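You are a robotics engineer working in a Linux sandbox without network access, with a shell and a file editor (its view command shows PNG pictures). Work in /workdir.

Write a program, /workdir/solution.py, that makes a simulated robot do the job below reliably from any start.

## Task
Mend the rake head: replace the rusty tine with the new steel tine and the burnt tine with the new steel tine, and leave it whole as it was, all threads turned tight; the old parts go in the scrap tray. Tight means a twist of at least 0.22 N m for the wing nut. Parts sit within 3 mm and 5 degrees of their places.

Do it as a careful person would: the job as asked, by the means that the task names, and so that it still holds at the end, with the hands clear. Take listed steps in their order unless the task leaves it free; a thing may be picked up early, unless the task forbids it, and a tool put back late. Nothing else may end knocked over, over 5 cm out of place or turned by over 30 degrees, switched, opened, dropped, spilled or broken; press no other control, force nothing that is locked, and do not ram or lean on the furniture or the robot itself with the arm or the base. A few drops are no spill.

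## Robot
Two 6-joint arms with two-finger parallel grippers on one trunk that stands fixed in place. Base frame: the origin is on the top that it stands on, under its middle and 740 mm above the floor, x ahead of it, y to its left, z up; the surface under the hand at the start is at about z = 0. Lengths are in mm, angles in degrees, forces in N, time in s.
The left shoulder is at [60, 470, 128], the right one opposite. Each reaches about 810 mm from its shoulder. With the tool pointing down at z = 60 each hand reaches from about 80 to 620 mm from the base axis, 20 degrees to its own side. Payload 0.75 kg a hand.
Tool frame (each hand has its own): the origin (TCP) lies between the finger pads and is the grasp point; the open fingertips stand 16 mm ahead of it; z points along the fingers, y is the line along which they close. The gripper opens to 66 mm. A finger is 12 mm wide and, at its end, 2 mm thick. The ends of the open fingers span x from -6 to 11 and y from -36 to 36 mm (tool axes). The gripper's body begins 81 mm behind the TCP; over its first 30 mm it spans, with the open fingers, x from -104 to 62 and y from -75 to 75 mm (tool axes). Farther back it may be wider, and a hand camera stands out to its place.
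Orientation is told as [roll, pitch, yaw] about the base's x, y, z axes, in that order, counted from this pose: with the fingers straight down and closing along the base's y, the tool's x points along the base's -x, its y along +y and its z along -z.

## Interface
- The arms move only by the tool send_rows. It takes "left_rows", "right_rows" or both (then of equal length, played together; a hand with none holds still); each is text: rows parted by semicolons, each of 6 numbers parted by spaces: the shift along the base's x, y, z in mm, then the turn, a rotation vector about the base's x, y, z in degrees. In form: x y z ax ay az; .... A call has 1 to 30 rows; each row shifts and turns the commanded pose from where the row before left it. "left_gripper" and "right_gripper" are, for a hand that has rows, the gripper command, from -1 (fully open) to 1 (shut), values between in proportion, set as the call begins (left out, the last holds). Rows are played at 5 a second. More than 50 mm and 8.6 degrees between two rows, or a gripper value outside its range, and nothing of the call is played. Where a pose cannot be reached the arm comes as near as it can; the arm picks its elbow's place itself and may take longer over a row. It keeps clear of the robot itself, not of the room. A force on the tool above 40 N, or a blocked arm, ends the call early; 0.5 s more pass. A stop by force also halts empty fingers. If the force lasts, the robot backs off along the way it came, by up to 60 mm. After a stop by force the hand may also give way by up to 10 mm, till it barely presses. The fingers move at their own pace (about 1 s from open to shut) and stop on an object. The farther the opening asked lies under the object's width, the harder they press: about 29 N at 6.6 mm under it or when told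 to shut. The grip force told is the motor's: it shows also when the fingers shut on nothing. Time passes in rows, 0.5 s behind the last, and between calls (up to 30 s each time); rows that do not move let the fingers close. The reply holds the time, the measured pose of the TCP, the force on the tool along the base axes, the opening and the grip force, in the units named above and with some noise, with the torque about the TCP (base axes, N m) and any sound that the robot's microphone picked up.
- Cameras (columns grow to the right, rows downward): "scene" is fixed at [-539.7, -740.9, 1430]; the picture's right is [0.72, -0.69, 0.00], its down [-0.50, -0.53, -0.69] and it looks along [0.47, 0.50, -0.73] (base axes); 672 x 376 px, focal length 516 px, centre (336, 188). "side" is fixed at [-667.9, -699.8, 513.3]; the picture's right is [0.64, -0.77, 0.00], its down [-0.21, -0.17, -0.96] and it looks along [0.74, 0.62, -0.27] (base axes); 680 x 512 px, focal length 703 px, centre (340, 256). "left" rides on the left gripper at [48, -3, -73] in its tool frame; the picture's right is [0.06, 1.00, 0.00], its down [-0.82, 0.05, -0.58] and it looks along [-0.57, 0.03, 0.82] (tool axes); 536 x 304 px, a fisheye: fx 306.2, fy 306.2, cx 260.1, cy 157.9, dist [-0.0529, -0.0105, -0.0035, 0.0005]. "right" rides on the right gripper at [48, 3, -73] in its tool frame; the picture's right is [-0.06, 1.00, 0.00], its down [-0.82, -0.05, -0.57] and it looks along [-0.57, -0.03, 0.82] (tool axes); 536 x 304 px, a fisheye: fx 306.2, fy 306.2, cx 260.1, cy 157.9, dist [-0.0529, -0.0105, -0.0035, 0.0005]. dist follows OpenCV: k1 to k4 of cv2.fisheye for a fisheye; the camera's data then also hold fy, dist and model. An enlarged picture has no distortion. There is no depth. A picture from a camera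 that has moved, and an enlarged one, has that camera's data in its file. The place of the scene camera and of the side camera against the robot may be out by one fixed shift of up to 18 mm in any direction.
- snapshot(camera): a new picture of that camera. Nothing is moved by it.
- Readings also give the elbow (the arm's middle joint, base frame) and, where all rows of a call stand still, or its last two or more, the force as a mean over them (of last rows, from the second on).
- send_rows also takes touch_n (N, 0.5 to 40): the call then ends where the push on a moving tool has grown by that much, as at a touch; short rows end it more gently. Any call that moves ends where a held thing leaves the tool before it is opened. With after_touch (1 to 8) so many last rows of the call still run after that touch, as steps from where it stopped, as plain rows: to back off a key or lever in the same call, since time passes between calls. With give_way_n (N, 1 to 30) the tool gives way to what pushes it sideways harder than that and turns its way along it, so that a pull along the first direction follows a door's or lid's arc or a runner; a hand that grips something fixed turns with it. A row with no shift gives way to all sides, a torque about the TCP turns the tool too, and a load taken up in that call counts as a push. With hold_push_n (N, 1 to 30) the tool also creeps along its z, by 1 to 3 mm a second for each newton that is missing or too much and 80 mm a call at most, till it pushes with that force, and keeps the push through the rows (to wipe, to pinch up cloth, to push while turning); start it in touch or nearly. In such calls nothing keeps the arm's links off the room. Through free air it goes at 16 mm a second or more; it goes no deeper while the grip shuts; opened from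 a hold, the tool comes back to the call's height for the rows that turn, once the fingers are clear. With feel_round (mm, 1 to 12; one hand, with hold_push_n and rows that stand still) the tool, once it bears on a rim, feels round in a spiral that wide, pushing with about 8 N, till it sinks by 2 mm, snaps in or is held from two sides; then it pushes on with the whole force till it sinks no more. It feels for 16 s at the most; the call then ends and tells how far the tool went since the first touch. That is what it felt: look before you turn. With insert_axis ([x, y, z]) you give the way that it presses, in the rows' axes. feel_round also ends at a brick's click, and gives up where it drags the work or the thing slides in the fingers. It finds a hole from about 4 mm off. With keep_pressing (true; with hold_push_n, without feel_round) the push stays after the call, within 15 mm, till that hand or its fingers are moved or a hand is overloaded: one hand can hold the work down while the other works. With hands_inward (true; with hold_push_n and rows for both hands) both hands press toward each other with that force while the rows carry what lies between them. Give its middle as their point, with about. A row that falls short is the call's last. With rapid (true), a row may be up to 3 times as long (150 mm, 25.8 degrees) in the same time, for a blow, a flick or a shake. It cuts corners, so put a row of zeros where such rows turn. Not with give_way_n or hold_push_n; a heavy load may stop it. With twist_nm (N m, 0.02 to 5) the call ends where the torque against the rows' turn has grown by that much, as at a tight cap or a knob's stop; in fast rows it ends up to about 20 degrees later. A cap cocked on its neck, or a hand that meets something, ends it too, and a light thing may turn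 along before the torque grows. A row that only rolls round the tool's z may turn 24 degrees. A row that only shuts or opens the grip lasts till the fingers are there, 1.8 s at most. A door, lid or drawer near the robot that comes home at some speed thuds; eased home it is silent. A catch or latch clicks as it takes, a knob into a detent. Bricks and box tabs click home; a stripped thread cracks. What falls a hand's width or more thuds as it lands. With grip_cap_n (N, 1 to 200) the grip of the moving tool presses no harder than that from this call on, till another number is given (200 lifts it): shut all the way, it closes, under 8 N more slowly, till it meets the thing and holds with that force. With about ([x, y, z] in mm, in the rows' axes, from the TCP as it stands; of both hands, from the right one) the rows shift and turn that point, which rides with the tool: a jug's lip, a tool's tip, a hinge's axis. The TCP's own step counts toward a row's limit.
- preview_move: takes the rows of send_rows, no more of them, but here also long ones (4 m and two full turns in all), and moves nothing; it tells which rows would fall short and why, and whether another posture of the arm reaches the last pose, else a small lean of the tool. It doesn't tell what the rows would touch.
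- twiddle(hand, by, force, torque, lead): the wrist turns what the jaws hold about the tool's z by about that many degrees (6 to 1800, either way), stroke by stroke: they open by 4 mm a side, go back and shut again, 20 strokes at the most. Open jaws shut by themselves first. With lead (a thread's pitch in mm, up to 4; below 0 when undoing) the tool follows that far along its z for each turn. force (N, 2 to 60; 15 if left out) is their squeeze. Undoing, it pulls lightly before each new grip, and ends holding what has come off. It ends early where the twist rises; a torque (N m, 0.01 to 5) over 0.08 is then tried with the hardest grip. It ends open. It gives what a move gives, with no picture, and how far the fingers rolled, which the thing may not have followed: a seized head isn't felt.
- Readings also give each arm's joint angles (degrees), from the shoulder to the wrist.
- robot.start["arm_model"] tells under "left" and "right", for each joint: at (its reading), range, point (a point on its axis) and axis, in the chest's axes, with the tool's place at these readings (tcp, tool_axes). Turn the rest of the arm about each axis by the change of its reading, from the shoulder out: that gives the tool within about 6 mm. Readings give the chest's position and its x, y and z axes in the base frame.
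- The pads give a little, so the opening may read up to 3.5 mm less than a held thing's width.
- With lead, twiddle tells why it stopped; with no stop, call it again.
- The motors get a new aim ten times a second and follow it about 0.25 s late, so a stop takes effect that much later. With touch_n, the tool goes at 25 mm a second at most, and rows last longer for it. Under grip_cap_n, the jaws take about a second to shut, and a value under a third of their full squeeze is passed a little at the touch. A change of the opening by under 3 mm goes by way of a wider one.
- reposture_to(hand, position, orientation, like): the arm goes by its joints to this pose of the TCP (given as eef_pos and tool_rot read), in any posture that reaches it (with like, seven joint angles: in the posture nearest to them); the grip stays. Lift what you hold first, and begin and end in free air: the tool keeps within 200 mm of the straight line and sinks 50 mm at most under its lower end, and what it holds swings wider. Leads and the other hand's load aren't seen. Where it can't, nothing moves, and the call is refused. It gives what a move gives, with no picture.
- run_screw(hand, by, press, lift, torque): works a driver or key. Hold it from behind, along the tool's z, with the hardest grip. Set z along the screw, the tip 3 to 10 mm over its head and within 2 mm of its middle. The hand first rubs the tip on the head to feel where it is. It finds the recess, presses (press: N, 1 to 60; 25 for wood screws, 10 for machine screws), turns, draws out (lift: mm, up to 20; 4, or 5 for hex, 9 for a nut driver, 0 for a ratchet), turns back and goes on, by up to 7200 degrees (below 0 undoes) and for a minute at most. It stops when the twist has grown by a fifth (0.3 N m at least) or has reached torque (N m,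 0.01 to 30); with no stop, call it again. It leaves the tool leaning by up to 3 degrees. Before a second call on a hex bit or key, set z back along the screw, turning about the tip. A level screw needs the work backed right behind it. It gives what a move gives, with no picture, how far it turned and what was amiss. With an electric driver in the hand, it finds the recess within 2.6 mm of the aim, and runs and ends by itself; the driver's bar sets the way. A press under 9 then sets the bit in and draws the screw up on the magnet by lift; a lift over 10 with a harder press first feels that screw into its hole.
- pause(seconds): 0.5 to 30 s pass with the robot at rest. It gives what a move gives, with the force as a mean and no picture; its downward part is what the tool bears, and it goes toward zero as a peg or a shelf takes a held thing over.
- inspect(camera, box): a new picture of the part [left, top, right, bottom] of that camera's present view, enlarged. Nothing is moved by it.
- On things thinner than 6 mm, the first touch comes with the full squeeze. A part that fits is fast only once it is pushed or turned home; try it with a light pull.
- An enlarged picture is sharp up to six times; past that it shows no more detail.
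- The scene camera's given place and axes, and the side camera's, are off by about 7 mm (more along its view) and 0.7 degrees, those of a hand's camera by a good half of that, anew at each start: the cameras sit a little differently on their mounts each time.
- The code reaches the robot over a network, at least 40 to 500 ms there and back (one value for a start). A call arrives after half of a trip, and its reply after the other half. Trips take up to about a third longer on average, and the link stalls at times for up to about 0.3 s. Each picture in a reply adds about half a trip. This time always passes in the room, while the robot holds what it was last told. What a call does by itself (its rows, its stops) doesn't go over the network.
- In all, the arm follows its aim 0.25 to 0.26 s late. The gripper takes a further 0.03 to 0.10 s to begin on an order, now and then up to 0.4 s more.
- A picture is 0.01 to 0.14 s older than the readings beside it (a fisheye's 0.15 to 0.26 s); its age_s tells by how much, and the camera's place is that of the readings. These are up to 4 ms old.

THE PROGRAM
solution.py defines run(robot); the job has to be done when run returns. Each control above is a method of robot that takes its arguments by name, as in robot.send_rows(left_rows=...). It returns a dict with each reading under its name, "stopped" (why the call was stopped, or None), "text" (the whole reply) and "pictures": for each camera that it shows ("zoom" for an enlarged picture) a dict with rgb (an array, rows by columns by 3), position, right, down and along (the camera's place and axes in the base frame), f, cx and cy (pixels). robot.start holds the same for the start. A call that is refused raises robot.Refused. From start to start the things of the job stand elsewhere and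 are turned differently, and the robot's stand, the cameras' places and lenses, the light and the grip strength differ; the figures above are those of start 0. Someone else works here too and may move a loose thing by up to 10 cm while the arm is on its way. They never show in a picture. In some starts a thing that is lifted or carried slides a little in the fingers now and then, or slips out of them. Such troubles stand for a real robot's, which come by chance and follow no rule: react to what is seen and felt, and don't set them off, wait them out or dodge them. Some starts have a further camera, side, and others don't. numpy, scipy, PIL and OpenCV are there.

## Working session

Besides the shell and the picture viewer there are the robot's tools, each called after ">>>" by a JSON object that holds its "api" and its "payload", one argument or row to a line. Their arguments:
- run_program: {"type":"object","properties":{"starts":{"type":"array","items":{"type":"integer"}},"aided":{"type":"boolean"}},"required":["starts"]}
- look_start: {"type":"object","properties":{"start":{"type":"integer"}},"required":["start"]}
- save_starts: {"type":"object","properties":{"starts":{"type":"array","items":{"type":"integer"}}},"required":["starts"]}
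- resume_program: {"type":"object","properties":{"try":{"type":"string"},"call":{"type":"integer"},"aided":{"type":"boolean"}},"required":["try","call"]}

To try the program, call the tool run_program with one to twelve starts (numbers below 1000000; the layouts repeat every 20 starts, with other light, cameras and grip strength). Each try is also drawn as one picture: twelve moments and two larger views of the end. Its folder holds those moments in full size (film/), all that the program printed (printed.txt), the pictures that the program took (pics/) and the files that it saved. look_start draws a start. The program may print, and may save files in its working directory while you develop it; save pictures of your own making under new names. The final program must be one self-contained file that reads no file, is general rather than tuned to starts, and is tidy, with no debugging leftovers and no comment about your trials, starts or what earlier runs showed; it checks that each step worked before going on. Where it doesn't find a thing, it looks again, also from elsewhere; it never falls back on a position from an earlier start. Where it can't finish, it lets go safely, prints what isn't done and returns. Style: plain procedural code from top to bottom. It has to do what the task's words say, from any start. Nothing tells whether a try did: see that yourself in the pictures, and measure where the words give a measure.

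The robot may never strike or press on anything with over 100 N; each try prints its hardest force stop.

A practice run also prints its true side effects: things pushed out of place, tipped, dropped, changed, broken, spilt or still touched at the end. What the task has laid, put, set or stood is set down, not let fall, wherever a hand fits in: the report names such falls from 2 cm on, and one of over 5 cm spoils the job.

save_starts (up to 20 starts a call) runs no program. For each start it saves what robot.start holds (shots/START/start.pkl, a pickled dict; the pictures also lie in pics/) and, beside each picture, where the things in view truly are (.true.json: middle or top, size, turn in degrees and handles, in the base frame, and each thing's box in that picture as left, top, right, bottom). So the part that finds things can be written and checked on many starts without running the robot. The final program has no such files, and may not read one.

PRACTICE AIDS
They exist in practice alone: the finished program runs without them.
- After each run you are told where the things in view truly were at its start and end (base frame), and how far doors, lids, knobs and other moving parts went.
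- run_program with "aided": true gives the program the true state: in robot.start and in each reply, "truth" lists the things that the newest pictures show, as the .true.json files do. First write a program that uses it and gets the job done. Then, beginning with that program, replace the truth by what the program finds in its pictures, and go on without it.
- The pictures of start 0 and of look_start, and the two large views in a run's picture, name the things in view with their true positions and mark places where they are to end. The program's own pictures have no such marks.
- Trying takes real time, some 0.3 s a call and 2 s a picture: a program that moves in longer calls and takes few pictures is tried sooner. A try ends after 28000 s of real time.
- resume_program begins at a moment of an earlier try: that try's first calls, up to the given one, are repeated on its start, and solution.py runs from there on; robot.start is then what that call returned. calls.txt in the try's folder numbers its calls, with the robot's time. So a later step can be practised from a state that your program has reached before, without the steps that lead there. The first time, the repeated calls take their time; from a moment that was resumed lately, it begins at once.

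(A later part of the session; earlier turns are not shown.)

```bash
cd /workdir; wc -l src/*.py; cat src/a_base.py src/a_shapes.py src/b_model.py
```

```text
   88 src/a_base.py
  122 src/a_shapes.py
  194 src/b_model.py
  395 src/c_sight.py
  257 src/d_move.py
  207 src/e_bearings.py
  252 src/f_nuts.py
  154 src/g_strip.py
  266 src/h_tines.py
  100 src/y_run.py
 2035 total
"""Mends the rake head: wing nuts off, keeper strip off, two tines changed, strip on, nuts tight.

Lengths are in mm, angles in degrees, poses are 4 x 4 matrices in the base frame. One Kalman filter
holds the errors of the joint readings, the cameras' mounts and the poses of all things. It is fed
by the edges that the hand cameras see, and every move is made in its corrected coordinates.
"""
from contextlib import suppress

import cv2
import numpy as np
from scipy.linalg import block_diag
from scipy.ndimage import gaussian_filter1d
from scipy.spatial.transform import Rotation

HANDS = ('left', 'right')
JOINTS = [0, 1, 3, 4, 5, 6]
RAD = np.pi / 180
UP = np.array([0., 0., 1.])
DOWN = np.diag([-1., 1., -1.])

WORLD = {}  # the robot, its last reading, and the filter's state and covariance
ARM = {}    # for each hand: its model, angles, commanded pose and friction
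THING = {}  # for each thing: its shape, what carries it, its pose on that, its slot in the state


# ---------------------------------------------------------------- geometry

def rot(vector):
    return cv2.Rodrigues(np.asarray(vector, float) * RAD)[0]


def rotvec(rotation):
    return Rotation.from_matrix(rotation).as_rotvec(degrees=True)


def frame(position=(0, 0, 0), rotation=np.eye(3)):
    pose = np.eye(4)
    pose[:3, :3], pose[:3, 3] = rotation, position
    return pose


def apply(pose, points):
    return np.asarray(points, float) @ pose[:3, :3].T + pose[:3, 3]


def inverse(pose):
    return frame(-pose[:3, 3] @ pose[:3, :3], pose[:3, :3].T)


def skew(v):
    return np.array([[0, -v[2], v[1]], [v[2], 0, -v[0]], [-v[1], v[0], 0]])


def norm(vectors):
    return np.linalg.norm(vectors, axis=-1)


def unit(vectors):
    return vectors / (norm(vectors)[..., None] + 1e-9)


def squared_up(rotation):
    u, _, v = np.linalg.svd(rotation)
    return u @ v


def yaw_of(pose):
    """The heading of a pose, read from its y axis so that it suits things and hands alike."""
    return np.arctan2(-pose[0, 1], pose[1, 1]) / RAD


def tilt_of(pose):
    return np.arccos(np.clip(pose[2, 2], -1, 1)) / RAD


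def upright(position, yaw=0.):
    return frame(position, rot(UP * yaw))


def raised(pose, height):
    return frame(UP * height) @ pose


def gap(pose, goal):
    """The shift and the turn that lead from a pose to a goal."""
    return np.r_[goal[:3, 3] - pose[:3, 3], rotvec(goal[:3, :3] @ pose[:3, :3].T)]


# ---------------------------------------------------------------- the shapes of the things

TABLE, GREEN, TAN, BROWN, RED, PINK, UNKNOWN = range(7)
CHROMA = np.array([[-.22, .22], [-.38, -.2], [.2, -.42], [.42, -.5], [.75, -.05], [.36, 0], [0, 0]])  # log R/G, log B/G

STUDS = (-160, 0, 160)
TINE_HOLES = range(-180, 181, 40)
BEAM_TOP, STRIP_SEAT, NUT_SEAT, STUD_TOP = 108, 120, 134, 148
TINE_LENGTH, HEAD_HEIGHT = 97, 12
TRAY_FLOOR = 4
STRIP_HEIGHT, PITCH = 14, 1.25


def outline(corners, spacing, *more):
    """Samples (point, direction, and whatever more is given) along a line of corners."""
    rows = []
    for a, b in zip(np.array(corners[:-1], float), np.array(corners[1:], float)):
        count = max(1, round(norm(b - a) / spacing))
        rows += [[*a + (b - a) * (i + .5) / count, *unit(b - a), *more] for i in range(count)]
    return rows


def rectangle(x0, x1, y0, y1, z):
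    return [(x0, y0, z), (x0, y1, z), (x1, y1, z), (x1, y0, z), (x0, y0, z)]


def lathe(profile, rims):
    """The contour of a turned part, from its (radius, height) profile and the corners that show as rims.

    A sample shows while the cosine between its facing and the way to the eye is within its two bounds.
    """
    rows = []
    for i, ((r0, z0), (r1, z1)) in enumerate(zip(profile, profile[1:])):
        for angle in np.arange(0, 360, 10):
            turn = rot(UP * angle)
            facing = turn @ unit(np.array([z0 - z1, 0., r1 - r0]))
            rows += outline([turn @ (r0, 0, z0), turn @ (r1, 0, z1)], 1.5, *facing, -.07, .07)
            rows += [[*turn @ (profile[k][0], 0, profile[k][1]), *turn[:, 1], *facing, 0, 1]
                     for k in (i, i + 1) if rims.get(k) in (i, 'both')]
    return rows


def wings(profile, half):
    """The contour of two flat wings along y, from their (radius, height) profile and half thickness."""
    rows = []
    for side in (-1, 1):
        for x in (-half, half):
            rows += outline([(x, side * r, z) for r, z in profile], 1.2, np.sign(x), 0, 0, 0, 1)
        for (r0, z0), (r1, z1) in zip(profile, profile[1:]):
            corners = [(-half, side * r0, z0), (-half, side * r1, z1), (half, side * r1, z1), (half, side * r0, z0)]
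            rows += outline(corners + corners[:1], 1.5, *unit(np.array([0., side * (z0 - z1), r1 - r0])), .1, 1)
    return rows


def mirrored(boxes):
    return [box for k, x0, x1, y0, y1, z0, z1 in boxes
            for box in ((k, x0, x1, y0, y1, z0, z1), (k, x0, x1, -y1, -y0, z0, z1))]


def shape(boxes, contour=(), **more):
    """Boxes are (colour, x0, x1, y0, y1, z0, z1); those of a known colour give edges. A shape may also have

    patches: flat faces (colour, x0, x1, y0, y1, z) by which it is told from afar;
    shows: the score from which it counts as seen;  grip: the opening that is read while it is held;
    rests: its poses when it lies along y on a level surface.
    """
    edges, hull = [], []
    for colour, x0, x1, y0, y1, z0, z1 in boxes:
        if colour != UNKNOWN:
            posts = [[(x, y, z0), (x, y, z1)] for x in (x0, x1) for y in (y0, y1)]
            for corners in posts + [rectangle(x0, x1, y0, y1, z) for z in (z0, z1)]:
                edges += outline(corners, 3.5, 0)
        hull += [(x, y, z) for x in np.linspace(x0, x1, 2 + int(x1 - x0) // 20)
                 for y in np.linspace(y0, y1, 2 + int(y1 - y0) // 20) for z in np.linspace(z0, z1, 2 + int(z1 - z0) // 30)]
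    return dict(more, boxes=np.array(boxes, float), edges=np.array(edges), hull=np.array(hull), contour=np.array(contour))


STAND = shape([(BROWN, -45, 45, -250, 250, 0, 12), (BROWN, 45, 154, -25, 25, 0, 12),
               (UNKNOWN, 126, 156, -27, 27, 12, 100)]
              + mirrored([(BROWN, -34.6, 34.6, 197.4, 235.3, 12, 80), (BROWN, -34.6, -21, 197.4, 235.3, 80, 99.6),
                          (BROWN, 21, 34.6, 197.4, 235.3, 80, 99.6), (BROWN, -21, 21, 221, 235.3, 80, 99.6)]),
              patches=[(GREEN, -15, 15, -205, 205, NUT_SEAT), (GREEN, 20, 150, -13, 13, 102)], shows=.45)
RAKE = shape([(TAN, -20, 20, -220, 220, 80, BEAM_TOP), (UNKNOWN, 20, 152, -14, 14, 80, BEAM_TOP)]
             + [(UNKNOWN, -4, 4, y - 4, y + 4, BEAM_TOP, STUD_TOP) for y in STUDS]
             + [(UNKNOWN, -6.5, 6.5, y - 6.5, y + 6.5, BEAM_TOP, STRIP_SEAT - .1) for y in TINE_HOLES]
             + [(UNKNOWN, -4, 4, y - 4, y + 4, 23, 80) for y in TINE_HOLES])
STRIP = shape([(GREEN, -15, 15, -205, 205, 0, STRIP_HEIGHT)], patches=[(GREEN, -15, 15, -205, 205, 10)], shows=.6)
STRIP_END = shape([(GREEN, -15, 15, -45, 160, 0, STRIP_HEIGHT)], grip=29)
BLOCK = shape([(BROWN, -45, 45, -50, 50, 0, 70)], patches=[(BROWN, -50, 50, -52, 52, 35)], shows=.64)
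TRAY = shape(mirrored([(UNKNOWN, -73, 73, 73, 78, 0, 30)]) + [(UNKNOWN, x, x + 5, -78, 78, 0, 30) for x in (-73, 68)],
             patches=[(RED, -76, 76, -80, 80, 16)], shows=.55)
HAND = shape([(UNKNOWN, -104, 62, -75, 75, -125, -81)])
TRUNK = shape([(UNKNOWN, -46, 46, -46, 46, 0, 75), (UNKNOWN, -25, 25, -25, 25, 75, 700)]
              + mirrored([(UNKNOWN, -45, 165, 365, 575, 0, 70), (UNKNOWN, -10, 130, 400, 540, 70, 250)]))
NUT = shape([(UNKNOWN, -8.5, 8.5, -8.5, 8.5, 0, 11), (UNKNOWN, -2.2, 2.2, -20, 20, 2, 21)],
            lathe([(4.6, 10.7), (8.1, 10.4), (8.4, 9.7), (8.4, 0)], {0: 0, 1: 0, 3: 2})
            + wings([(6.5, 10.7), (12.1, 20), (17, 21), (20, 17.6), (19.6, 10.8), (14, 3.8), (8.3, 2.2)], 2.15),
            shows=.42, grip=37.3,
            rests=[upright((0, 0, 0), yaw) @ rest for yaw in (0, 180, 25, 205, -25, 155) for rest in (
                frame(), frame((-10, 0, 12.5), rot((0, 120, 0))),
                *[frame((-10, 0, 8.4), rot((0, 90, 0)) @ rot(UP * roll)) for roll in (-18, 18)])])
TINE = shape([(UNKNOWN, -6.5, 6.5, -6.5, 6.5, -HEAD_HEIGHT, 0), (UNKNOWN, -3.5, 3.5, -3.5, 3.5, -TINE_LENGTH, -HEAD_HEIGHT)],
             lathe([(5.5, 0), (6.5, -1), (6.5, -12)], {0: 0, 2: 1}) + lathe([(3.5, -22), (3.5, -81), (1.2, -97)], {2: 1}),
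             shows=.36, grip=11.5,
             rests=[upright((0, 0, 0), yaw) @ frame((0, y, 7), rot((-87.5, 0, 0))) for y in (43, 35, 51) for yaw in (0, 180)])
STRIP_HOLE = shape([], lathe([(4.6, 0), (6, 0)], {0: 0}), shows=.42)
BEAM_HOLE = shape([], lathe([(4, 0), (6, 0)], {0: 0}), shows=.42)
STUD = shape([], lathe([(2.8, 0), (2.9, 0), (4, -1.5), (4, -14)], {0: 0}), shows=.42)


def fingers(opening):
    """The fingers as stepped boxes, and the outline of their dark tips with the step in brightness across it."""
    rows, y = [], opening / 2 - .19
    for side in (-1, 1):
        for corners, spacing in (([(7.5, y, 16), (0, y, 16.1)], .5), ([(-1.8, y + .2, 14.1), (-12.26, y + 3.2, -14)], 2),
                                 ([(12.8, y + 10.7, -4), (9, y + 3.85, 13.7)], 2)):
            rows += outline([(x, side * across, z) for x, across, z in corners], spacing, -side * .5)
    steps = [(UNKNOWN, -1.5 - .37 * b, 9 + .215 * b, y - .5 + .1 * a, y + 3.5 + .39 * b, 16.5 - b, 16.5 - a)
             for a, b in ((0, 4), (4, 10), (10, 18), (18, 28), (28, 40), (40, 52), (52, 64))]
    return shape(mirrored(steps + [(UNKNOWN, -30, 29, y + 2, y + 36, -81, -47)]), tips=np.array(rows))


# ---------------------------------------------------------------- the arms and the filter

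JOINT_OFFSET = [1.5, 1.5, 1.5, 2.5, 2.5, 4]  # spread of each reading's fixed error
JOINT_FLEX = [0, .8, .8, .4, .5, 0]          # ... of its error under the arm's weight
JOINT_DRIFT = [.1, .12, .15, .2, .2, .25]    # ... of what changes from posture to posture
JOINT_PLAY = [.1, .05, .05, .1, .1, .15]     # ... of what changes with the way it last turned

# The friction model of an arm: each joint's dead band, its fixed sag, its sag under weight, and a drift in height.
FRICTION_GUESS = [.27, .7, .45, .12, .25, .25] + [0, -.1, .3, 0, -1.3, .3] + [0] * 6 + [0]
FRICTION_SPREAD = [.08, .2, .2, .06, .1, .1] + [.1, .3, .3, .1, .6, .3] + [0, .5, .5, .3, 1, 0] + [3]
FRICTION_DRIFT = [.005] * 6 + [.02, .03, .03, .02, .04, .04] + [0] * 6 + [.35]


def kinematics(hand, angles):
    """The tool's pose at these angles, and the twist that one degree of each joint gives."""
    arm, pose, twists = ARM[hand], np.eye(4), []
    for axis, point, angle in zip(arm['axes'], arm['points'], angles - arm['zero']):
        direction, turn = pose[:3, :3] @ axis, rot(axis * angle)
        twists.append([*skew(apply(pose, point)) @ direction * RAD, *direction])
        pose = pose @ frame(point - turn @ point, turn)
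    return pose @ arm['tool'], np.array(twists).T


def jacobian(twists, point):
    return np.vstack([twists[:3] - skew(point) @ twists[3:] * RAD, twists[3:]])


def angles_for(hand, goal, angles):
    """The joint angles near the given ones that put the tool at the goal, or None."""
    for _ in range(25):
        pose, twists = kinematics(hand, angles)
        error = gap(pose, goal)
        if np.abs(error).max() < .005:
            return angles
        step = np.linalg.lstsq(jacobian(twists, pose[:3, 3]), error, rcond=None)[0]
        angles = angles + step * min(1, 15 / np.abs(step).max())
    return None


def levers(hand, angles):
    """How hard the hand's weight turns each joint, as a share of the most it can."""
    pose, twists = kinematics(hand, angles)
    return jacobian(twists, apply(pose, (0, 0, -100)))[2] / RAD / 500


def misreading(hand, angles):
    """The matrix that turns an arm's part of the state into the errors of its joint readings."""
    return np.hstack([np.eye(6), np.eye(6), np.diag(levers(hand, angles)), np.diag(ARM[hand]['heading'])])


def joint_errors(hand, angles):
    return misreading(hand, angles) @ WORLD['state'][ARM[hand]['slot']]


def new_slot(spread):
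    start = len(WORLD['state'])
    WORLD['state'] = np.r_[WORLD['state'], np.zeros(len(spread))]
    WORLD['cov'] = block_diag(WORLD['cov'], np.diag(np.square(spread)))
    return np.arange(start, start + len(spread))


def note(name, form, on, pose, spread=0):
    """Notes a thing afresh at a pose on its carrier (None: the table), known to within a spread."""
    slot = THING[name]['slot'] if name in THING else new_slot(np.zeros(6))
    WORLD['state'][slot] = WORLD['cov'][slot] = WORLD['cov'][:, slot] = 0
    THING[name] = dict(shape=form, on=on, pose=pose, slot=slot)
    loosen(name, spread)


def loosen(name, spread):
    slot = THING[name]['slot']
    WORLD['cov'][slot, slot] += np.square(spread)


def unsettle(hand, millimetres):
    """Makes the filter less sure of where a hand truly is."""
    slot = ARM[hand]['slot'][:6]
    WORLD['cov'][slot, slot] += np.square(JOINT_DRIFT) * millimetres ** 2


def put(name, on, pose):
    """Notes a known thing on a carrier, at a pose in the base frame."""
    note(name, THING[name]['shape'], on, inverse(pose_of(on)) @ pose)


def lose(name):
    """Notes that a thing has to be searched for, beginning where it was last."""
    put(name, None, pose_of(name))
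    THING[name]['lost'] = True


def whereabouts(name):
    return 'lost' if 'lost' in THING[name] else THING[name]['on'] or 'table'


def locate(name):
    """The true pose of a hand or a thing, and the twist that each number of the state gives it."""
    state = WORLD['state']
    if name is None:
        return np.eye(4), np.zeros((6, len(state)))
    if name in HANDS:
        arm, effect = ARM[name], np.zeros((6, len(state)))
        matrix = misreading(name, arm['angles'])
        pose, twists = kinematics(name, arm['angles'] + matrix @ state[arm['slot']])
        effect[:, arm['slot']] = twists @ matrix
        return pose, effect
    thing = THING[name]
    pose, effect = locate(thing['on'])
    offset = state[thing['slot']]
    pose = pose @ thing['pose'] @ frame(offset[:3], rot(offset[3:]))
    turn = pose[:3, :3]
    effect[:, thing['slot']] += np.block([[turn, skew(pose[:3, 3]) @ turn * RAD], [0 * turn, turn]])
    return pose, effect


def pose_of(name):
    return locate(name)[0]


def memory():
    """All that the filter believes now, for recall."""
    return WORLD['state'].copy(), WORLD['cov'].copy(), {name: dict(thing) for name, thing in THING.items()}


def recall(belief):
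    WORLD['state'], WORLD['cov'] = belief[0].copy(), belief[1].copy()
    THING.clear()
    THING.update({name: dict(thing) for name, thing in belief[2].items()})


def set_read_pose(hand, pose, guess):
    """Takes in a new reading of a tool's pose; the farther it went, the less its drift is known."""
    arm = ARM[hand]
    angles = angles_for(hand, pose, guess)
    angles = guess if angles is None else angles
    moved = angles - arm['angles']
    arm['heading'] = np.clip(arm['heading'] + moved / .15, -1, 1)
    kept, slot = np.exp(-norm(moved * [1, 1, 1, .5, .5, .1]) / 60), arm['slot'][:6]
    WORLD['state'][slot] *= kept
    WORLD['cov'][slot] *= kept
    WORLD['cov'][:, slot] *= kept
    WORLD['cov'][slot, slot] += (1 - kept ** 2) * np.square(JOINT_DRIFT)
    arm['angles'] = angles


def read_pose(reading, hand):
    turn = Rotation.from_euler('xyz', reading[hand + '_tool_rot'], degrees=True).as_matrix()
    return frame(reading[hand + '_eef_pos'], turn @ DOWN)


def camera_pose(picture):
    return frame(picture['position'], squared_up(np.column_stack([picture[k] for k in ('right', 'down', 'along')])))


def reading_of(hand, name):
    return WORLD['reading'][hand + '_' + name]


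def gripping(hand):
    return reading_of(hand, 'grasp_force') > 3


def take_reading(reading):
    WORLD['reading'] = reading
    for hand in HANDS:
        set_read_pose(hand, read_pose(reading, hand), np.array(reading_of(hand, 'joint angles'))[JOINTS])
        THING[hand + ' fingers']['shape'] = fingers(reading_of(hand, 'gripper_width'))


def set_up(robot):
    start = robot.start
    WORLD.update(robot=robot, reading=start, state=np.zeros(0), cov=np.zeros((0, 0)))
    ARM.clear()
    THING.clear()
    chest = frame(start['chest position'], squared_up(np.transpose(start['chest axes'])))
    for hand in HANDS:
        model, pose, picture = start['arm_model'][hand], read_pose(start, hand), start['pictures'][hand]
        axes, points, zero, limits = (np.array(model[k], float)[JOINTS] for k in ('axis', 'point', 'at', 'range'))
        ARM[hand] = dict(
            axes=unit(axes) @ chest[:3, :3].T, points=apply(chest, points), zero=zero, limits=limits,
            tool=chest @ frame(model['tcp'], squared_up(np.transpose(model['tool_axes']))),
            angles=zero, heading=np.zeros(6), lens=lens_of(picture), mount=inverse(pose) @ camera_pose(picture),
            friction=np.array(FRICTION_GUESS, float), friction_cov=np.diag(np.square(FRICTION_SPREAD)),
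            command=frame(pose[:3, 3] + UP * 3, DOWN) if tilt_of(pose) > 176 and abs(yaw_of(pose)) < 2 else pose, eased=False,
            slot=new_slot(JOINT_DRIFT + JOINT_OFFSET + JOINT_FLEX + JOINT_PLAY))
        mount = ARM[hand]['mount']
        note(hand + ' mount', shape([]), hand, frame(mount[:3, 3]), [4, 4, 6, .5, .5, .5])
        note(hand + ' camera', shape([]), hand + ' mount', frame(rotation=mount[:3, :3]))
        note(hand + ' body', HAND, hand, frame())
        note(hand + ' fingers', fingers(66), hand, frame())
    note('trunk', TRUNK, None, frame())
    take_reading(start)
```

```bash
cd /workdir; cat src/c_sight.py
```

```text
# ---------------------------------------------------------------- pictures

def lens_of(picture):
    return dict(f=picture['f'], centre=np.array([picture['cx'], picture['cy']]) - .5, dist=picture.get('dist'),
                size=np.array(picture['rgb'].shape[1::-1]))


def fisheye(angle, k):
    s = angle * angle
    return 1 + s * (k[0] + s * (k[1] + s * (k[2] + s * k[3])))


def project(view, points):
    q = apply(inverse(view['pose']), points)
    if view['dist'] is None:
        scale = 1 / np.maximum(q[..., 2], 1e-3)
    else:
        radius = norm(q[..., :2]) + 1e-9
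        angle = np.arctan2(radius, q[..., 2])
        scale = np.where(angle < 1.35, angle * fisheye(angle, view['dist']), 100) / radius
    return q[..., :2] * (scale * view['f'])[..., None] + view['centre']


def rays(view, pixels):
    plane = (pixels - view['centre']) / view['f']
    if view['dist'] is not None:
        radius = angle = norm(plane) + 1e-9
        for _ in range(6):
            angle = np.minimum(radius / fisheye(angle, view['dist']), 1.5)
        plane = plane * (np.tan(angle) / radius)[..., None]
    return unit(np.concatenate([plane, np.ones_like(plane[..., :1])], -1)) @ view['pose'][:3, :3].T


def sample(image, pixels):
    """The image at a two-dimensional array of pixel places; zero outside of it."""
    return cv2.remap(image, np.clip(pixels, -9, 9999).astype(np.float32), None, cv2.INTER_LINEAR)


def chroma(rgb):
    level = np.log(rgb + 6)
    return level[..., ::2] - level[..., 1:2]


def features(rgb):
    return np.concatenate([np.log(rgb.mean(-1, keepdims=True) + 20), chroma(rgb)], -1)


def view_of(hand, picture):
    set_read_pose(hand, camera_pose(picture) @ inverse(ARM[hand]['mount']), ARM[hand]['angles'])
    return dict(lens_of(picture), hand=hand, rgb=picture['rgb'].astype(np.float32), pose=pose_of(hand + ' camera'))


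def take(hand, around=None, width=170):
    """A new picture from a hand: the whole view, or so many pixels round a point, enlarged."""
    if around is None:
        return view_of(hand, WORLD['robot'].snapshot(camera=hand)['pictures'][hand])
    lens = dict(ARM[hand]['lens'], pose=pose_of(hand + ' camera'))
    corner = np.clip(project(lens, around) - width / 2, 0, lens['size'] - width).astype(int).tolist()
    box = corner + [corner[0] + width, corner[1] + width]
    return view_of(hand, WORLD['robot'].inspect(camera=hand, box=box)['pictures']['zoom'])


# ---------------------------------------------------------------- fitting the shapes to their edges

def solids(leave_out=()):
    """The boxes of the things, each lot with the transform that leads into its frame."""
    return {name: (inverse(pose_of(name)), thing['shape']['boxes'])
            for name, thing in THING.items() if len(thing['shape']['boxes']) and name not in leave_out and 'lost' not in thing}


def cast(bodies, origin, directions):
    """How far each ray goes among the bodies, the colour that it meets, and whether that faces up."""
    reach = np.where(directions[:, 2] < -1e-3, -origin[2] / np.minimum(directions[:, 2], -1e-3), np.inf)
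    colour, level = np.where(reach < 900, TABLE, UNKNOWN), np.ones(len(reach), bool)
    for into, boxes in bodies:
        local = (directions @ into[:3, :3].T + 1e-9)[:, None]
        low, high = ((boxes[:, k::2] - apply(into, origin)) / local for k in (1, 2))
        faces, leave = np.minimum(low, high), np.maximum(low, high).min(-1)
        hits = np.where((leave > faces.max(-1)) & (faces.max(-1) > 0), faces.max(-1), np.inf)
        nearer, box = hits.min(1) < reach, hits.argmin(1)
        colour = np.where(nearer, boxes[box, 0].astype(int), colour)
        level = np.where(nearer, faces[np.arange(len(box)), box].argmax(-1) == 2, level)
        reach = np.minimum(reach, hits.min(1))
    return reach, colour, level


def visible_edges(view, name, bodies):
    """The edge samples of a thing that should show, with the change of colour expected across each.

    Side faces take on the colour of what is near them, so they count against the table only.
    """
    pose, eye = pose_of(name), view['pose'][:3, 3]
    edges = THING[name]['shape'].get('tips', THING[name]['shape']['edges'])
    local, along, brightness = edges[:, :3], edges[:, 3:6] @ pose[:3, :3].T, edges[:, 6]
    points = apply(pose, local)
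    pixels, distance = project(view, points), norm(points - eye)
    tangent = project(view, points + along / 2) - pixels
    keep = (pixels > 4).all(1) & (pixels < view['size'] - 5).all(1) & (norm(tangent) > .1 * view['f'] / distance)
    local, points, pixels, distance, brightness, tangent = (
        a[keep] for a in (local, points, pixels, distance, brightness, unit(tangent)))
    normal = tangent[:, ::-1] * [1, -1]
    others = [body for other, body in bodies.items() if other != name]
    by_colour = brightness == 0
    keep = cast(others, eye, unit(points - eye))[0] > distance - .5
    keep &= ~by_colour | (cast(bodies.values(), eye, unit(points - eye))[0] > distance - .3)
    _, (far_a, a, b, far_b), level = zip(*(cast(bodies.values(), eye, rays(view, pixels + normal * s)) for s in (-3, -.3, .3, 3)))
    keep &= ~by_colour | ((a != b) & (a != UNKNOWN) & (b != UNKNOWN) & (a == far_a) & (b == far_b)
                          & ((a == TABLE) | (b == TABLE) | (level[1] & level[2])))
    change = np.column_stack([brightness, (CHROMA[b] - CHROMA[a]) * by_colour[:, None]])
    return [a[keep] for a in (local, pixels, tangent, normal, change)]


def match_edges(view, pixels, tangent, normal, change, reach):
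    """Where each edge really lies, sought along its normal, and whether it was found."""
    steps = np.arange(-np.ceil(reach.max()) - 5, np.ceil(reach.max()) + 5.1, .5)
    line = pixels[:, None] + steps[None, :, None] * normal[:, None]
    profile = sum(sample(view['rgb'], line + k * tangent[:, None]) for k in (-1, 0, 1)) / 3
    smooth = gaussian_filter1d(profile, 1.5, axis=1)
    feature = features(smooth)
    rise, way = feature[:, 8:] - feature[:, :-8], unit(change)
    strength = (rise * way[:, None]).sum(-1) - .7 * np.abs(np.cross(rise, way[:, None])[..., 0])
    strength = strength / norm(change)[:, None]
    score = np.tanh(strength) * np.exp(-.3 * (steps[4:-4] / reach[:, None]) ** 2)
    best = np.where(np.abs(steps[4:-4]) <= reach[:, None], score, -1).argmax(1).clip(2, len(steps) - 11)
    rows = np.arange(len(best))
    window = profile[rows[:, None], best[:, None] + np.arange(-2, 11)]
    a, b = window[:, :2].mean(1), window[:, -2:].mean(1)
    by_colour = change[:, 0] == 0
    axis = unit(np.where(by_colour[:, None], unit(b) - unit(a), b - a))
    contrast = ((b - a) * axis).sum(1)
    share = (((window - a[:, None]) * axis[:, None]).sum(-1) / np.maximum(contrast, 1e-3)[:, None]).clip(-.1, 1.1)
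    offset = steps[best + 4] + (.5 - share.mean(1)) * 6.5
    found = (strength[rows, best] > .3) & (contrast > 4) & (~by_colour | (np.minimum(a.max(1), b.max(1)) > 35))
    return pixels + normal * offset[:, None], found


def linearise(view, name, local, normal):
    """The pixels of a thing's points, and how each number of the state moves them along the normals."""
    view['pose'], camera_effect = locate(view['hand'] + ' camera')
    pose, effect = locate(name)
    points = apply(pose, local)
    pixels = project(view, points)
    slope = np.column_stack([((project(view, points + step / 100) - pixels) * normal).sum(1) * 100
                             for step in np.eye(3)])
    return pixels, np.hstack([slope, np.cross(points, slope) * RAD]) @ (effect - camera_effect), norm(slope)


def gain(slopes, weights):
    """The Kalman gain for measurements with these slopes and weights."""
    cov = WORLD['cov']
    return np.linalg.solve(np.eye(len(cov)) + cov @ ((slopes.T * weights) @ slopes), cov) @ (slopes.T * weights)


def learn(slopes, errors, weights):
    factor = gain(slopes, weights)
    cov = WORLD['cov'] - factor @ slopes @ WORLD['cov']
    WORLD.update(state=WORLD['state'] + factor @ errors, cov=(cov + cov.T) / 2)


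def fit(view, names, needed=()):
    """Fits the named things to a picture. It is undone unless the needed ones were seen well.

    The errors along one edge go together, so the filter is told to grow less sure than their number suggests.
    """
    prior, share = WORLD['state'].copy(), {}
    for narrowing in (1, .6, .35, .2, .1, 0):
        view['pose'], bodies, matches = pose_of(view['hand'] + ' camera'), solids([view['hand'] + ' body', 'trunk']), {}
        for name in names:
            local, pixels, tangent, normal, change = visible_edges(view, name, bodies)
            if len(local) >= 8:
                slopes = linearise(view, name, local, normal)[1]
                spread = np.sqrt(((slopes @ WORLD['cov']) * slopes).sum(1).clip(0))
                reach = 3 + narrowing * np.minimum(3 * spread, 45)
                seen, found = match_edges(view, pixels, tangent, normal, change, reach)
                matches[name] = local, normal, seen, found, reach
        for softness in (2, 3, 4, 6) if matches else ():
            parts = []
            for name, (local, normal, seen, found, reach) in matches.items():
                pixels, slopes, scale = linearise(view, name, local, normal)
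                error, noise = ((seen - pixels) * normal).sum(1), np.hypot(.4, .15 * scale)
                width = np.maximum(reach / softness, 2 * noise)
                parts.append((slopes, error, found / (1 + (error / width) ** 2) ** 2 / (.4 * noise * width)))
                share[name] = np.mean(found & (np.abs(error) < 2 * noise))
            slopes, errors, weights = (np.concatenate(part) for part in zip(*parts))
            WORLD['state'] = prior + gain(slopes, weights) @ (errors + slopes @ (WORLD['state'] - prior))
    view.update(share=share, matches=matches)
    good = bool(matches) and all(name in matches and share[name] > .45 for name in needed)
    if good:
        learn(slopes, 0 * errors, weights / 12)
    else:
        WORLD['state'] = prior
    view['pose'] = pose_of(view['hand'] + ' camera')
    return good


def beside_fingers(view):
    """1 where a picture is clear of the hand's own fingers, else 0."""
    grid = np.stack(np.meshgrid(*[np.arange(1.5, size, 4) for size in view['size']]), -1)
    reach, colour, _ = cast([solids()[view['hand'] + ' fingers']], view['pose'][:3, 3], rays(view, grid.reshape(-1, 2)))
    clear = ((colour != UNKNOWN) | (reach > 150)).reshape(grid.shape[:2]).astype(np.float32)
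    return cv2.resize(cv2.erode(clear, np.ones((3, 3))), view['size'].tolist())


def pinpoint(view, form, start, spread, floor):
    """How well a small part's contour meets a picture, and at which pose within a spread round a start.

    Whatever of it is below the floor is taken as hidden.
    """
    contour, spread = form['contour'], np.array(spread, float)
    eye, draw = view['pose'][:3, 3], np.random.default_rng(0)
    scale = view['f'] / norm(start[:3, 3] - eye)
    clear = 1 if gripping(view['hand']) else beside_fingers(view)[..., None]
    mean, width, shown = np.zeros(6), np.eye(6), 0.
    for blur in np.geomspace(.55 * scale, 1, 7).clip(1):
        image = features(cv2.GaussianBlur(view['rgb'], None, blur))
        slopes = [cv2.Sobel(image, -1, *way) * clear * blur / 8 for way in ((1, 0), (0, 1))]
        pose = start @ frame((mean * spread)[:3], rot((mean * spread)[3:]))
        points = apply(pose, contour[:, :3])
        facing = (contour[:, 6:9] @ pose[:3, :3].T * unit(eye - points)).sum(1)
        pixels = project(view, points)
        tangent = project(view, points + contour[:, 3:6] @ pose[:3, :3].T / 2) - pixels
        keep = (facing > contour[:, 9]) & (facing < contour[:, 10]) & (points[:, 2] > floor)
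        keep &= (pixels > 2).all(1) & (pixels < view['size'] - 3).all(1)
        if keep.sum() < 12:
            return 0., start
        weight, (tx, ty) = norm(tangent[keep]), unit(tangent[keep]).T[..., None]
        trials = mean + draw.normal(size=(1200, 6)) @ width.T
        turns = Rotation.from_rotvec((trials * spread)[:, 3:], degrees=True).as_matrix()
        places = project(view, apply(start, contour[keep, :3] @ turns.swapaxes(1, 2) + (trials * spread)[:, None, :3]))
        gx, gy = (sample(slope, places) for slope in slopes)
        strength = (norm(gx * ty - gy * tx) - norm(gx * tx + gy * ty)).clip(0)
        scores = strength / (strength + .04) @ weight / weight.sum()
        best = np.argsort(.002 * (trials ** 2).sum(1) - scores)[:40]
        width = np.linalg.cholesky(1.2 * np.cov(trials[best].T) + .1 * width @ width.T)
        mean, shown = trials[best].mean(0), scores[best].mean()
    return shown, start @ frame((mean * spread)[:3], rot((mean * spread)[3:]))


def spot(view, form, guesses, spread, floor=-1, enough=.52):
    """The pose at which a picture shows a small part, sought from one guess after another; or None."""
    score, pose = form['shows'], None
    for guess in guesses:
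        score, pose = max((score, pose), pinpoint(view, form, guess, spread, floor), key=lambda trial: trial[0])
        if score > enough:
            break
    return pose


def see(view, name, guesses, spread, floor=-1, enough=.52):
    """Spots a part and notes it where it shows, on the same carrier; returns whether it does."""
    pose = spot(view, THING[name]['shape'], guesses, spread, floor, enough)
    if pose is not None:
        put(name, THING[name]['on'], pose)
    return pose is not None


def confirm(view, name, point, seen, depth=np.inf):
    """Tells the filter where a point of a thing shows: well across the line of sight, to within a depth along it."""
    pose, effect = locate(name)
    axes = np.linalg.svd([seen - view['pose'][:3, 3]])[2]
    error = axes @ (seen - apply(pose, point))
    unsettle(view['hand'], .7 * norm(error[1:]))
    learn(axes @ jacobian(effect - locate(view['hand'] + ' camera')[1], seen)[:3], error, 1 / np.square([depth, .2, .2]))
    view['pose'] = pose_of(view['hand'] + ' camera')


def anchor(view, name, form, point, floor=-1):
    """Spots a stud, a hole or a head at a point of a thing and tells the filter; returns whether it shows."""
    pose = spot(view, form, [pose_of(name) @ frame(point)], [2.5, 2.5, 0, 0, 0, 0], floor)
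    if pose is not None:
        confirm(view, name, point, pose[:3, 3])
    return pose is not None


def look(hand, needed=()):
    """Takes a picture and fits the wooden parts and the open fingers; view['good'] tells if the needed ones showed."""
    view, names = take(hand), [name for name in solids() if len(THING[name]['shape']['edges'])]
    view['good'] = fit(view, names + [hand + ' fingers'] * (not gripping(hand)), needed)
    return view


# ---------------------------------------------------------------- finding things from afar

def colour_map(view, colour):
    """1 where a picture has the colour, -1 where it has another, 0 where it is too dark or the fingers hide it."""
    rgb = cv2.GaussianBlur(view['rgb'], None, 1)
    nearest = norm(chroma(rgb)[:, :, None] - CHROMA).argmin(-1)
    same = np.isin(nearest, {BROWN: [TAN, BROWN], RED: [RED, PINK]}.get(colour, colour))
    return np.where(rgb.max(-1) < 45, 0, 2 * same - 1).astype(np.float32) * beside_fingers(view)


def share_in(view, colour, points):
    """The share of these points that have a colour, of those that show."""
    evidence = sample(colour_map(view, colour), project(view, points)[None])
    return (evidence > .5).sum() / max((np.abs(evidence) > .5).sum(), len(points) / 5)


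def oddities(view):
    """Where something small stands out from a plain, level surface, and which way it is longest."""
    plain = cv2.medianBlur(view['rgb'].astype(np.uint8), 31).astype(np.float32)
    odd = norm(features(cv2.GaussianBlur(view['rgb'], None, 1)) - features(plain)) > .2
    pixels, eye = np.argwhere(odd)[:, ::-1], view['pose'][:3, 3]
    directions = rays(view, pixels)
    reach, colour, level = cast(solids([view['hand'] + ' body']).values(), eye, directions)
    odd[odd] = (colour != UNKNOWN) & level
    labels = cv2.connectedComponents(cv2.dilate(odd.astype(np.uint8), np.ones((5, 5))))[1][tuple(pixels.T[::-1])]
    for label in np.unique(labels[labels > 0]):
        part = (labels == label) & (colour != UNKNOWN) & level
        height = np.median(eye[2] + reach[part] * directions[part, 2])
        points = eye + directions[part] * ((height + 6 - eye[2]) / directions[part, 2:])
        middle = points.mean(0)
        if 60 < part.sum() * (norm(middle - eye) / view['f']) ** 2 < 2500 and part.sum() > 8:
            _, sizes, axes = np.linalg.svd(points - middle, full_matrices=False)
            yield upright((*middle[:2], height), np.arctan2(-axes[0, 0], axes[0, 1]) / RAD), 3.5 * sizes[0] / part.sum() ** .5


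def table_grid(height, step):
    x, y = np.meshgrid(np.arange(0, 600, step), np.arange(-700, 700, step), indexing='ij')
    return np.stack([x, y, np.full(x.shape, float(height))], -1)


def distance_to(bodies, points):
    """How far each point is from the nearest of the bodies."""
    least = np.full(points.shape[:-1], np.inf)
    for into, boxes in bodies:
        local = apply(into, points)[..., None, :]
        least = np.minimum(least, norm(np.maximum(boxes[:, 1::2] - local, local - boxes[:, 2::2]).clip(0)).min(-1))
    return least


def search(view, name, form, yaws, step=4):
    """The upright pose on the table at which a shape's patches best meet a picture's colours, or None."""
    places = table_grid(0, step)
    scores = np.zeros((len(yaws), *places.shape[:2]), np.float32)
    others = solids([n for n in THING if carrier_of(n) in (name, *HANDS)])
    for weight, (colour, x0, x1, y0, y1, height) in zip((1, .25), form['patches']):
        evidence = sample(colour_map(view, colour), project(view, table_grid(height, step)))
        half = int(np.hypot(max(-x0, x1), max(-y0, y1)) + 20) // step
        cells = np.stack(np.meshgrid(*[np.arange(-half, half + 1) * step] * 2, [0], indexing='ij'), -1)[:, :, 0]
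        for score, yaw in zip(scores, yaws):
            local = cells @ rot(UP * yaw)
            outside = np.maximum(np.array([x0, y0]) - local[..., :2], local[..., :2] - [x1, y1]).max(-1)
            inner, ring = outside < 0, (outside > step) & (outside < 18)
            kernel = (inner / inner.sum() - .7 * ring / ring.sum()).astype(np.float32)
            score += weight * cv2.filter2D(evidence, -1, kernel, borderType=cv2.BORDER_CONSTANT)
    scores[:, distance_to(others.values(), places) < 25] = -1
    turn, i, j = np.unravel_index(scores.argmax(), scores.shape)
    return upright(places[i, j], yaws[turn]) if scores.max() > form['shows'] else None


def carrier_of(name):
    """The hand or the thing on the table that a thing rests on in the end."""
    return name if name in HANDS or THING[name]['on'] is None else carrier_of(THING[name]['on'])


def sighted(view, name, seen):
    """Tells the filter that a picture shows a thing at about this place and heading."""
    pose, effect = locate(name)
    slopes = jacobian(effect - locate(view['hand'] + ' camera')[1], pose[:3, 3])[[0, 1, 5]]
    learn(slopes, gap(pose, seen)[[0, 1, 5]], 1 / np.square([6, 6, 2]))
    view['pose'] = pose_of(view['hand'] + ' camera')


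def find_fingers(view):
    """Finds where a camera really sits on its hand, from the dark tips of the fingers; returns whether they show."""
    before, name, slot = memory(), view['hand'] + ' fingers', THING[view['hand'] + ' mount']['slot'][:3]
    local, _, _, normal, change = visible_edges(view, name, {})
    grid = np.meshgrid(np.arange(-14, 14, .8), np.arange(-14, 14, .8), np.arange(-24, 24, 2))
    shifts = np.stack(grid, -1).reshape(-1, 3) @ ARM[view['hand']]['mount'][:3, :3].T
    pixels = project(view, apply(pose_of(name), local - shifts[:, None]))
    level = features(cv2.GaussianBlur(view['rgb'], None, 1))[..., 0]
    rise = (sample(level, pixels + 2 * normal) - sample(level, pixels - 2 * normal)) / change[:, 0]
    learn(np.eye(len(WORLD['state']))[slot], shifts[np.tanh(rise).mean(1).argmax()], np.full(3, 2.))
    if fit(view, [name], [name]) and view['share'][name] > .75:
        return True
    recall(before)
    return False


def best_fit(view, names, guesses):
    """Fits things from each of several guesses at the first one's pose; keeps the best, if any is good."""
    before = memory()
    score, belief = .6, before
    for guess in guesses:
        sighted(view, names[0], guess)
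        if fit(view, names, names[:1]) and view['share'][names[0]] > score:
            score, belief = view['share'][names[0]], memory()
        recall(before)
        if score > .88:
            break
    recall(belief)
    view['pose'] = pose_of(view['hand'] + ' camera')
    return belief is not before
```

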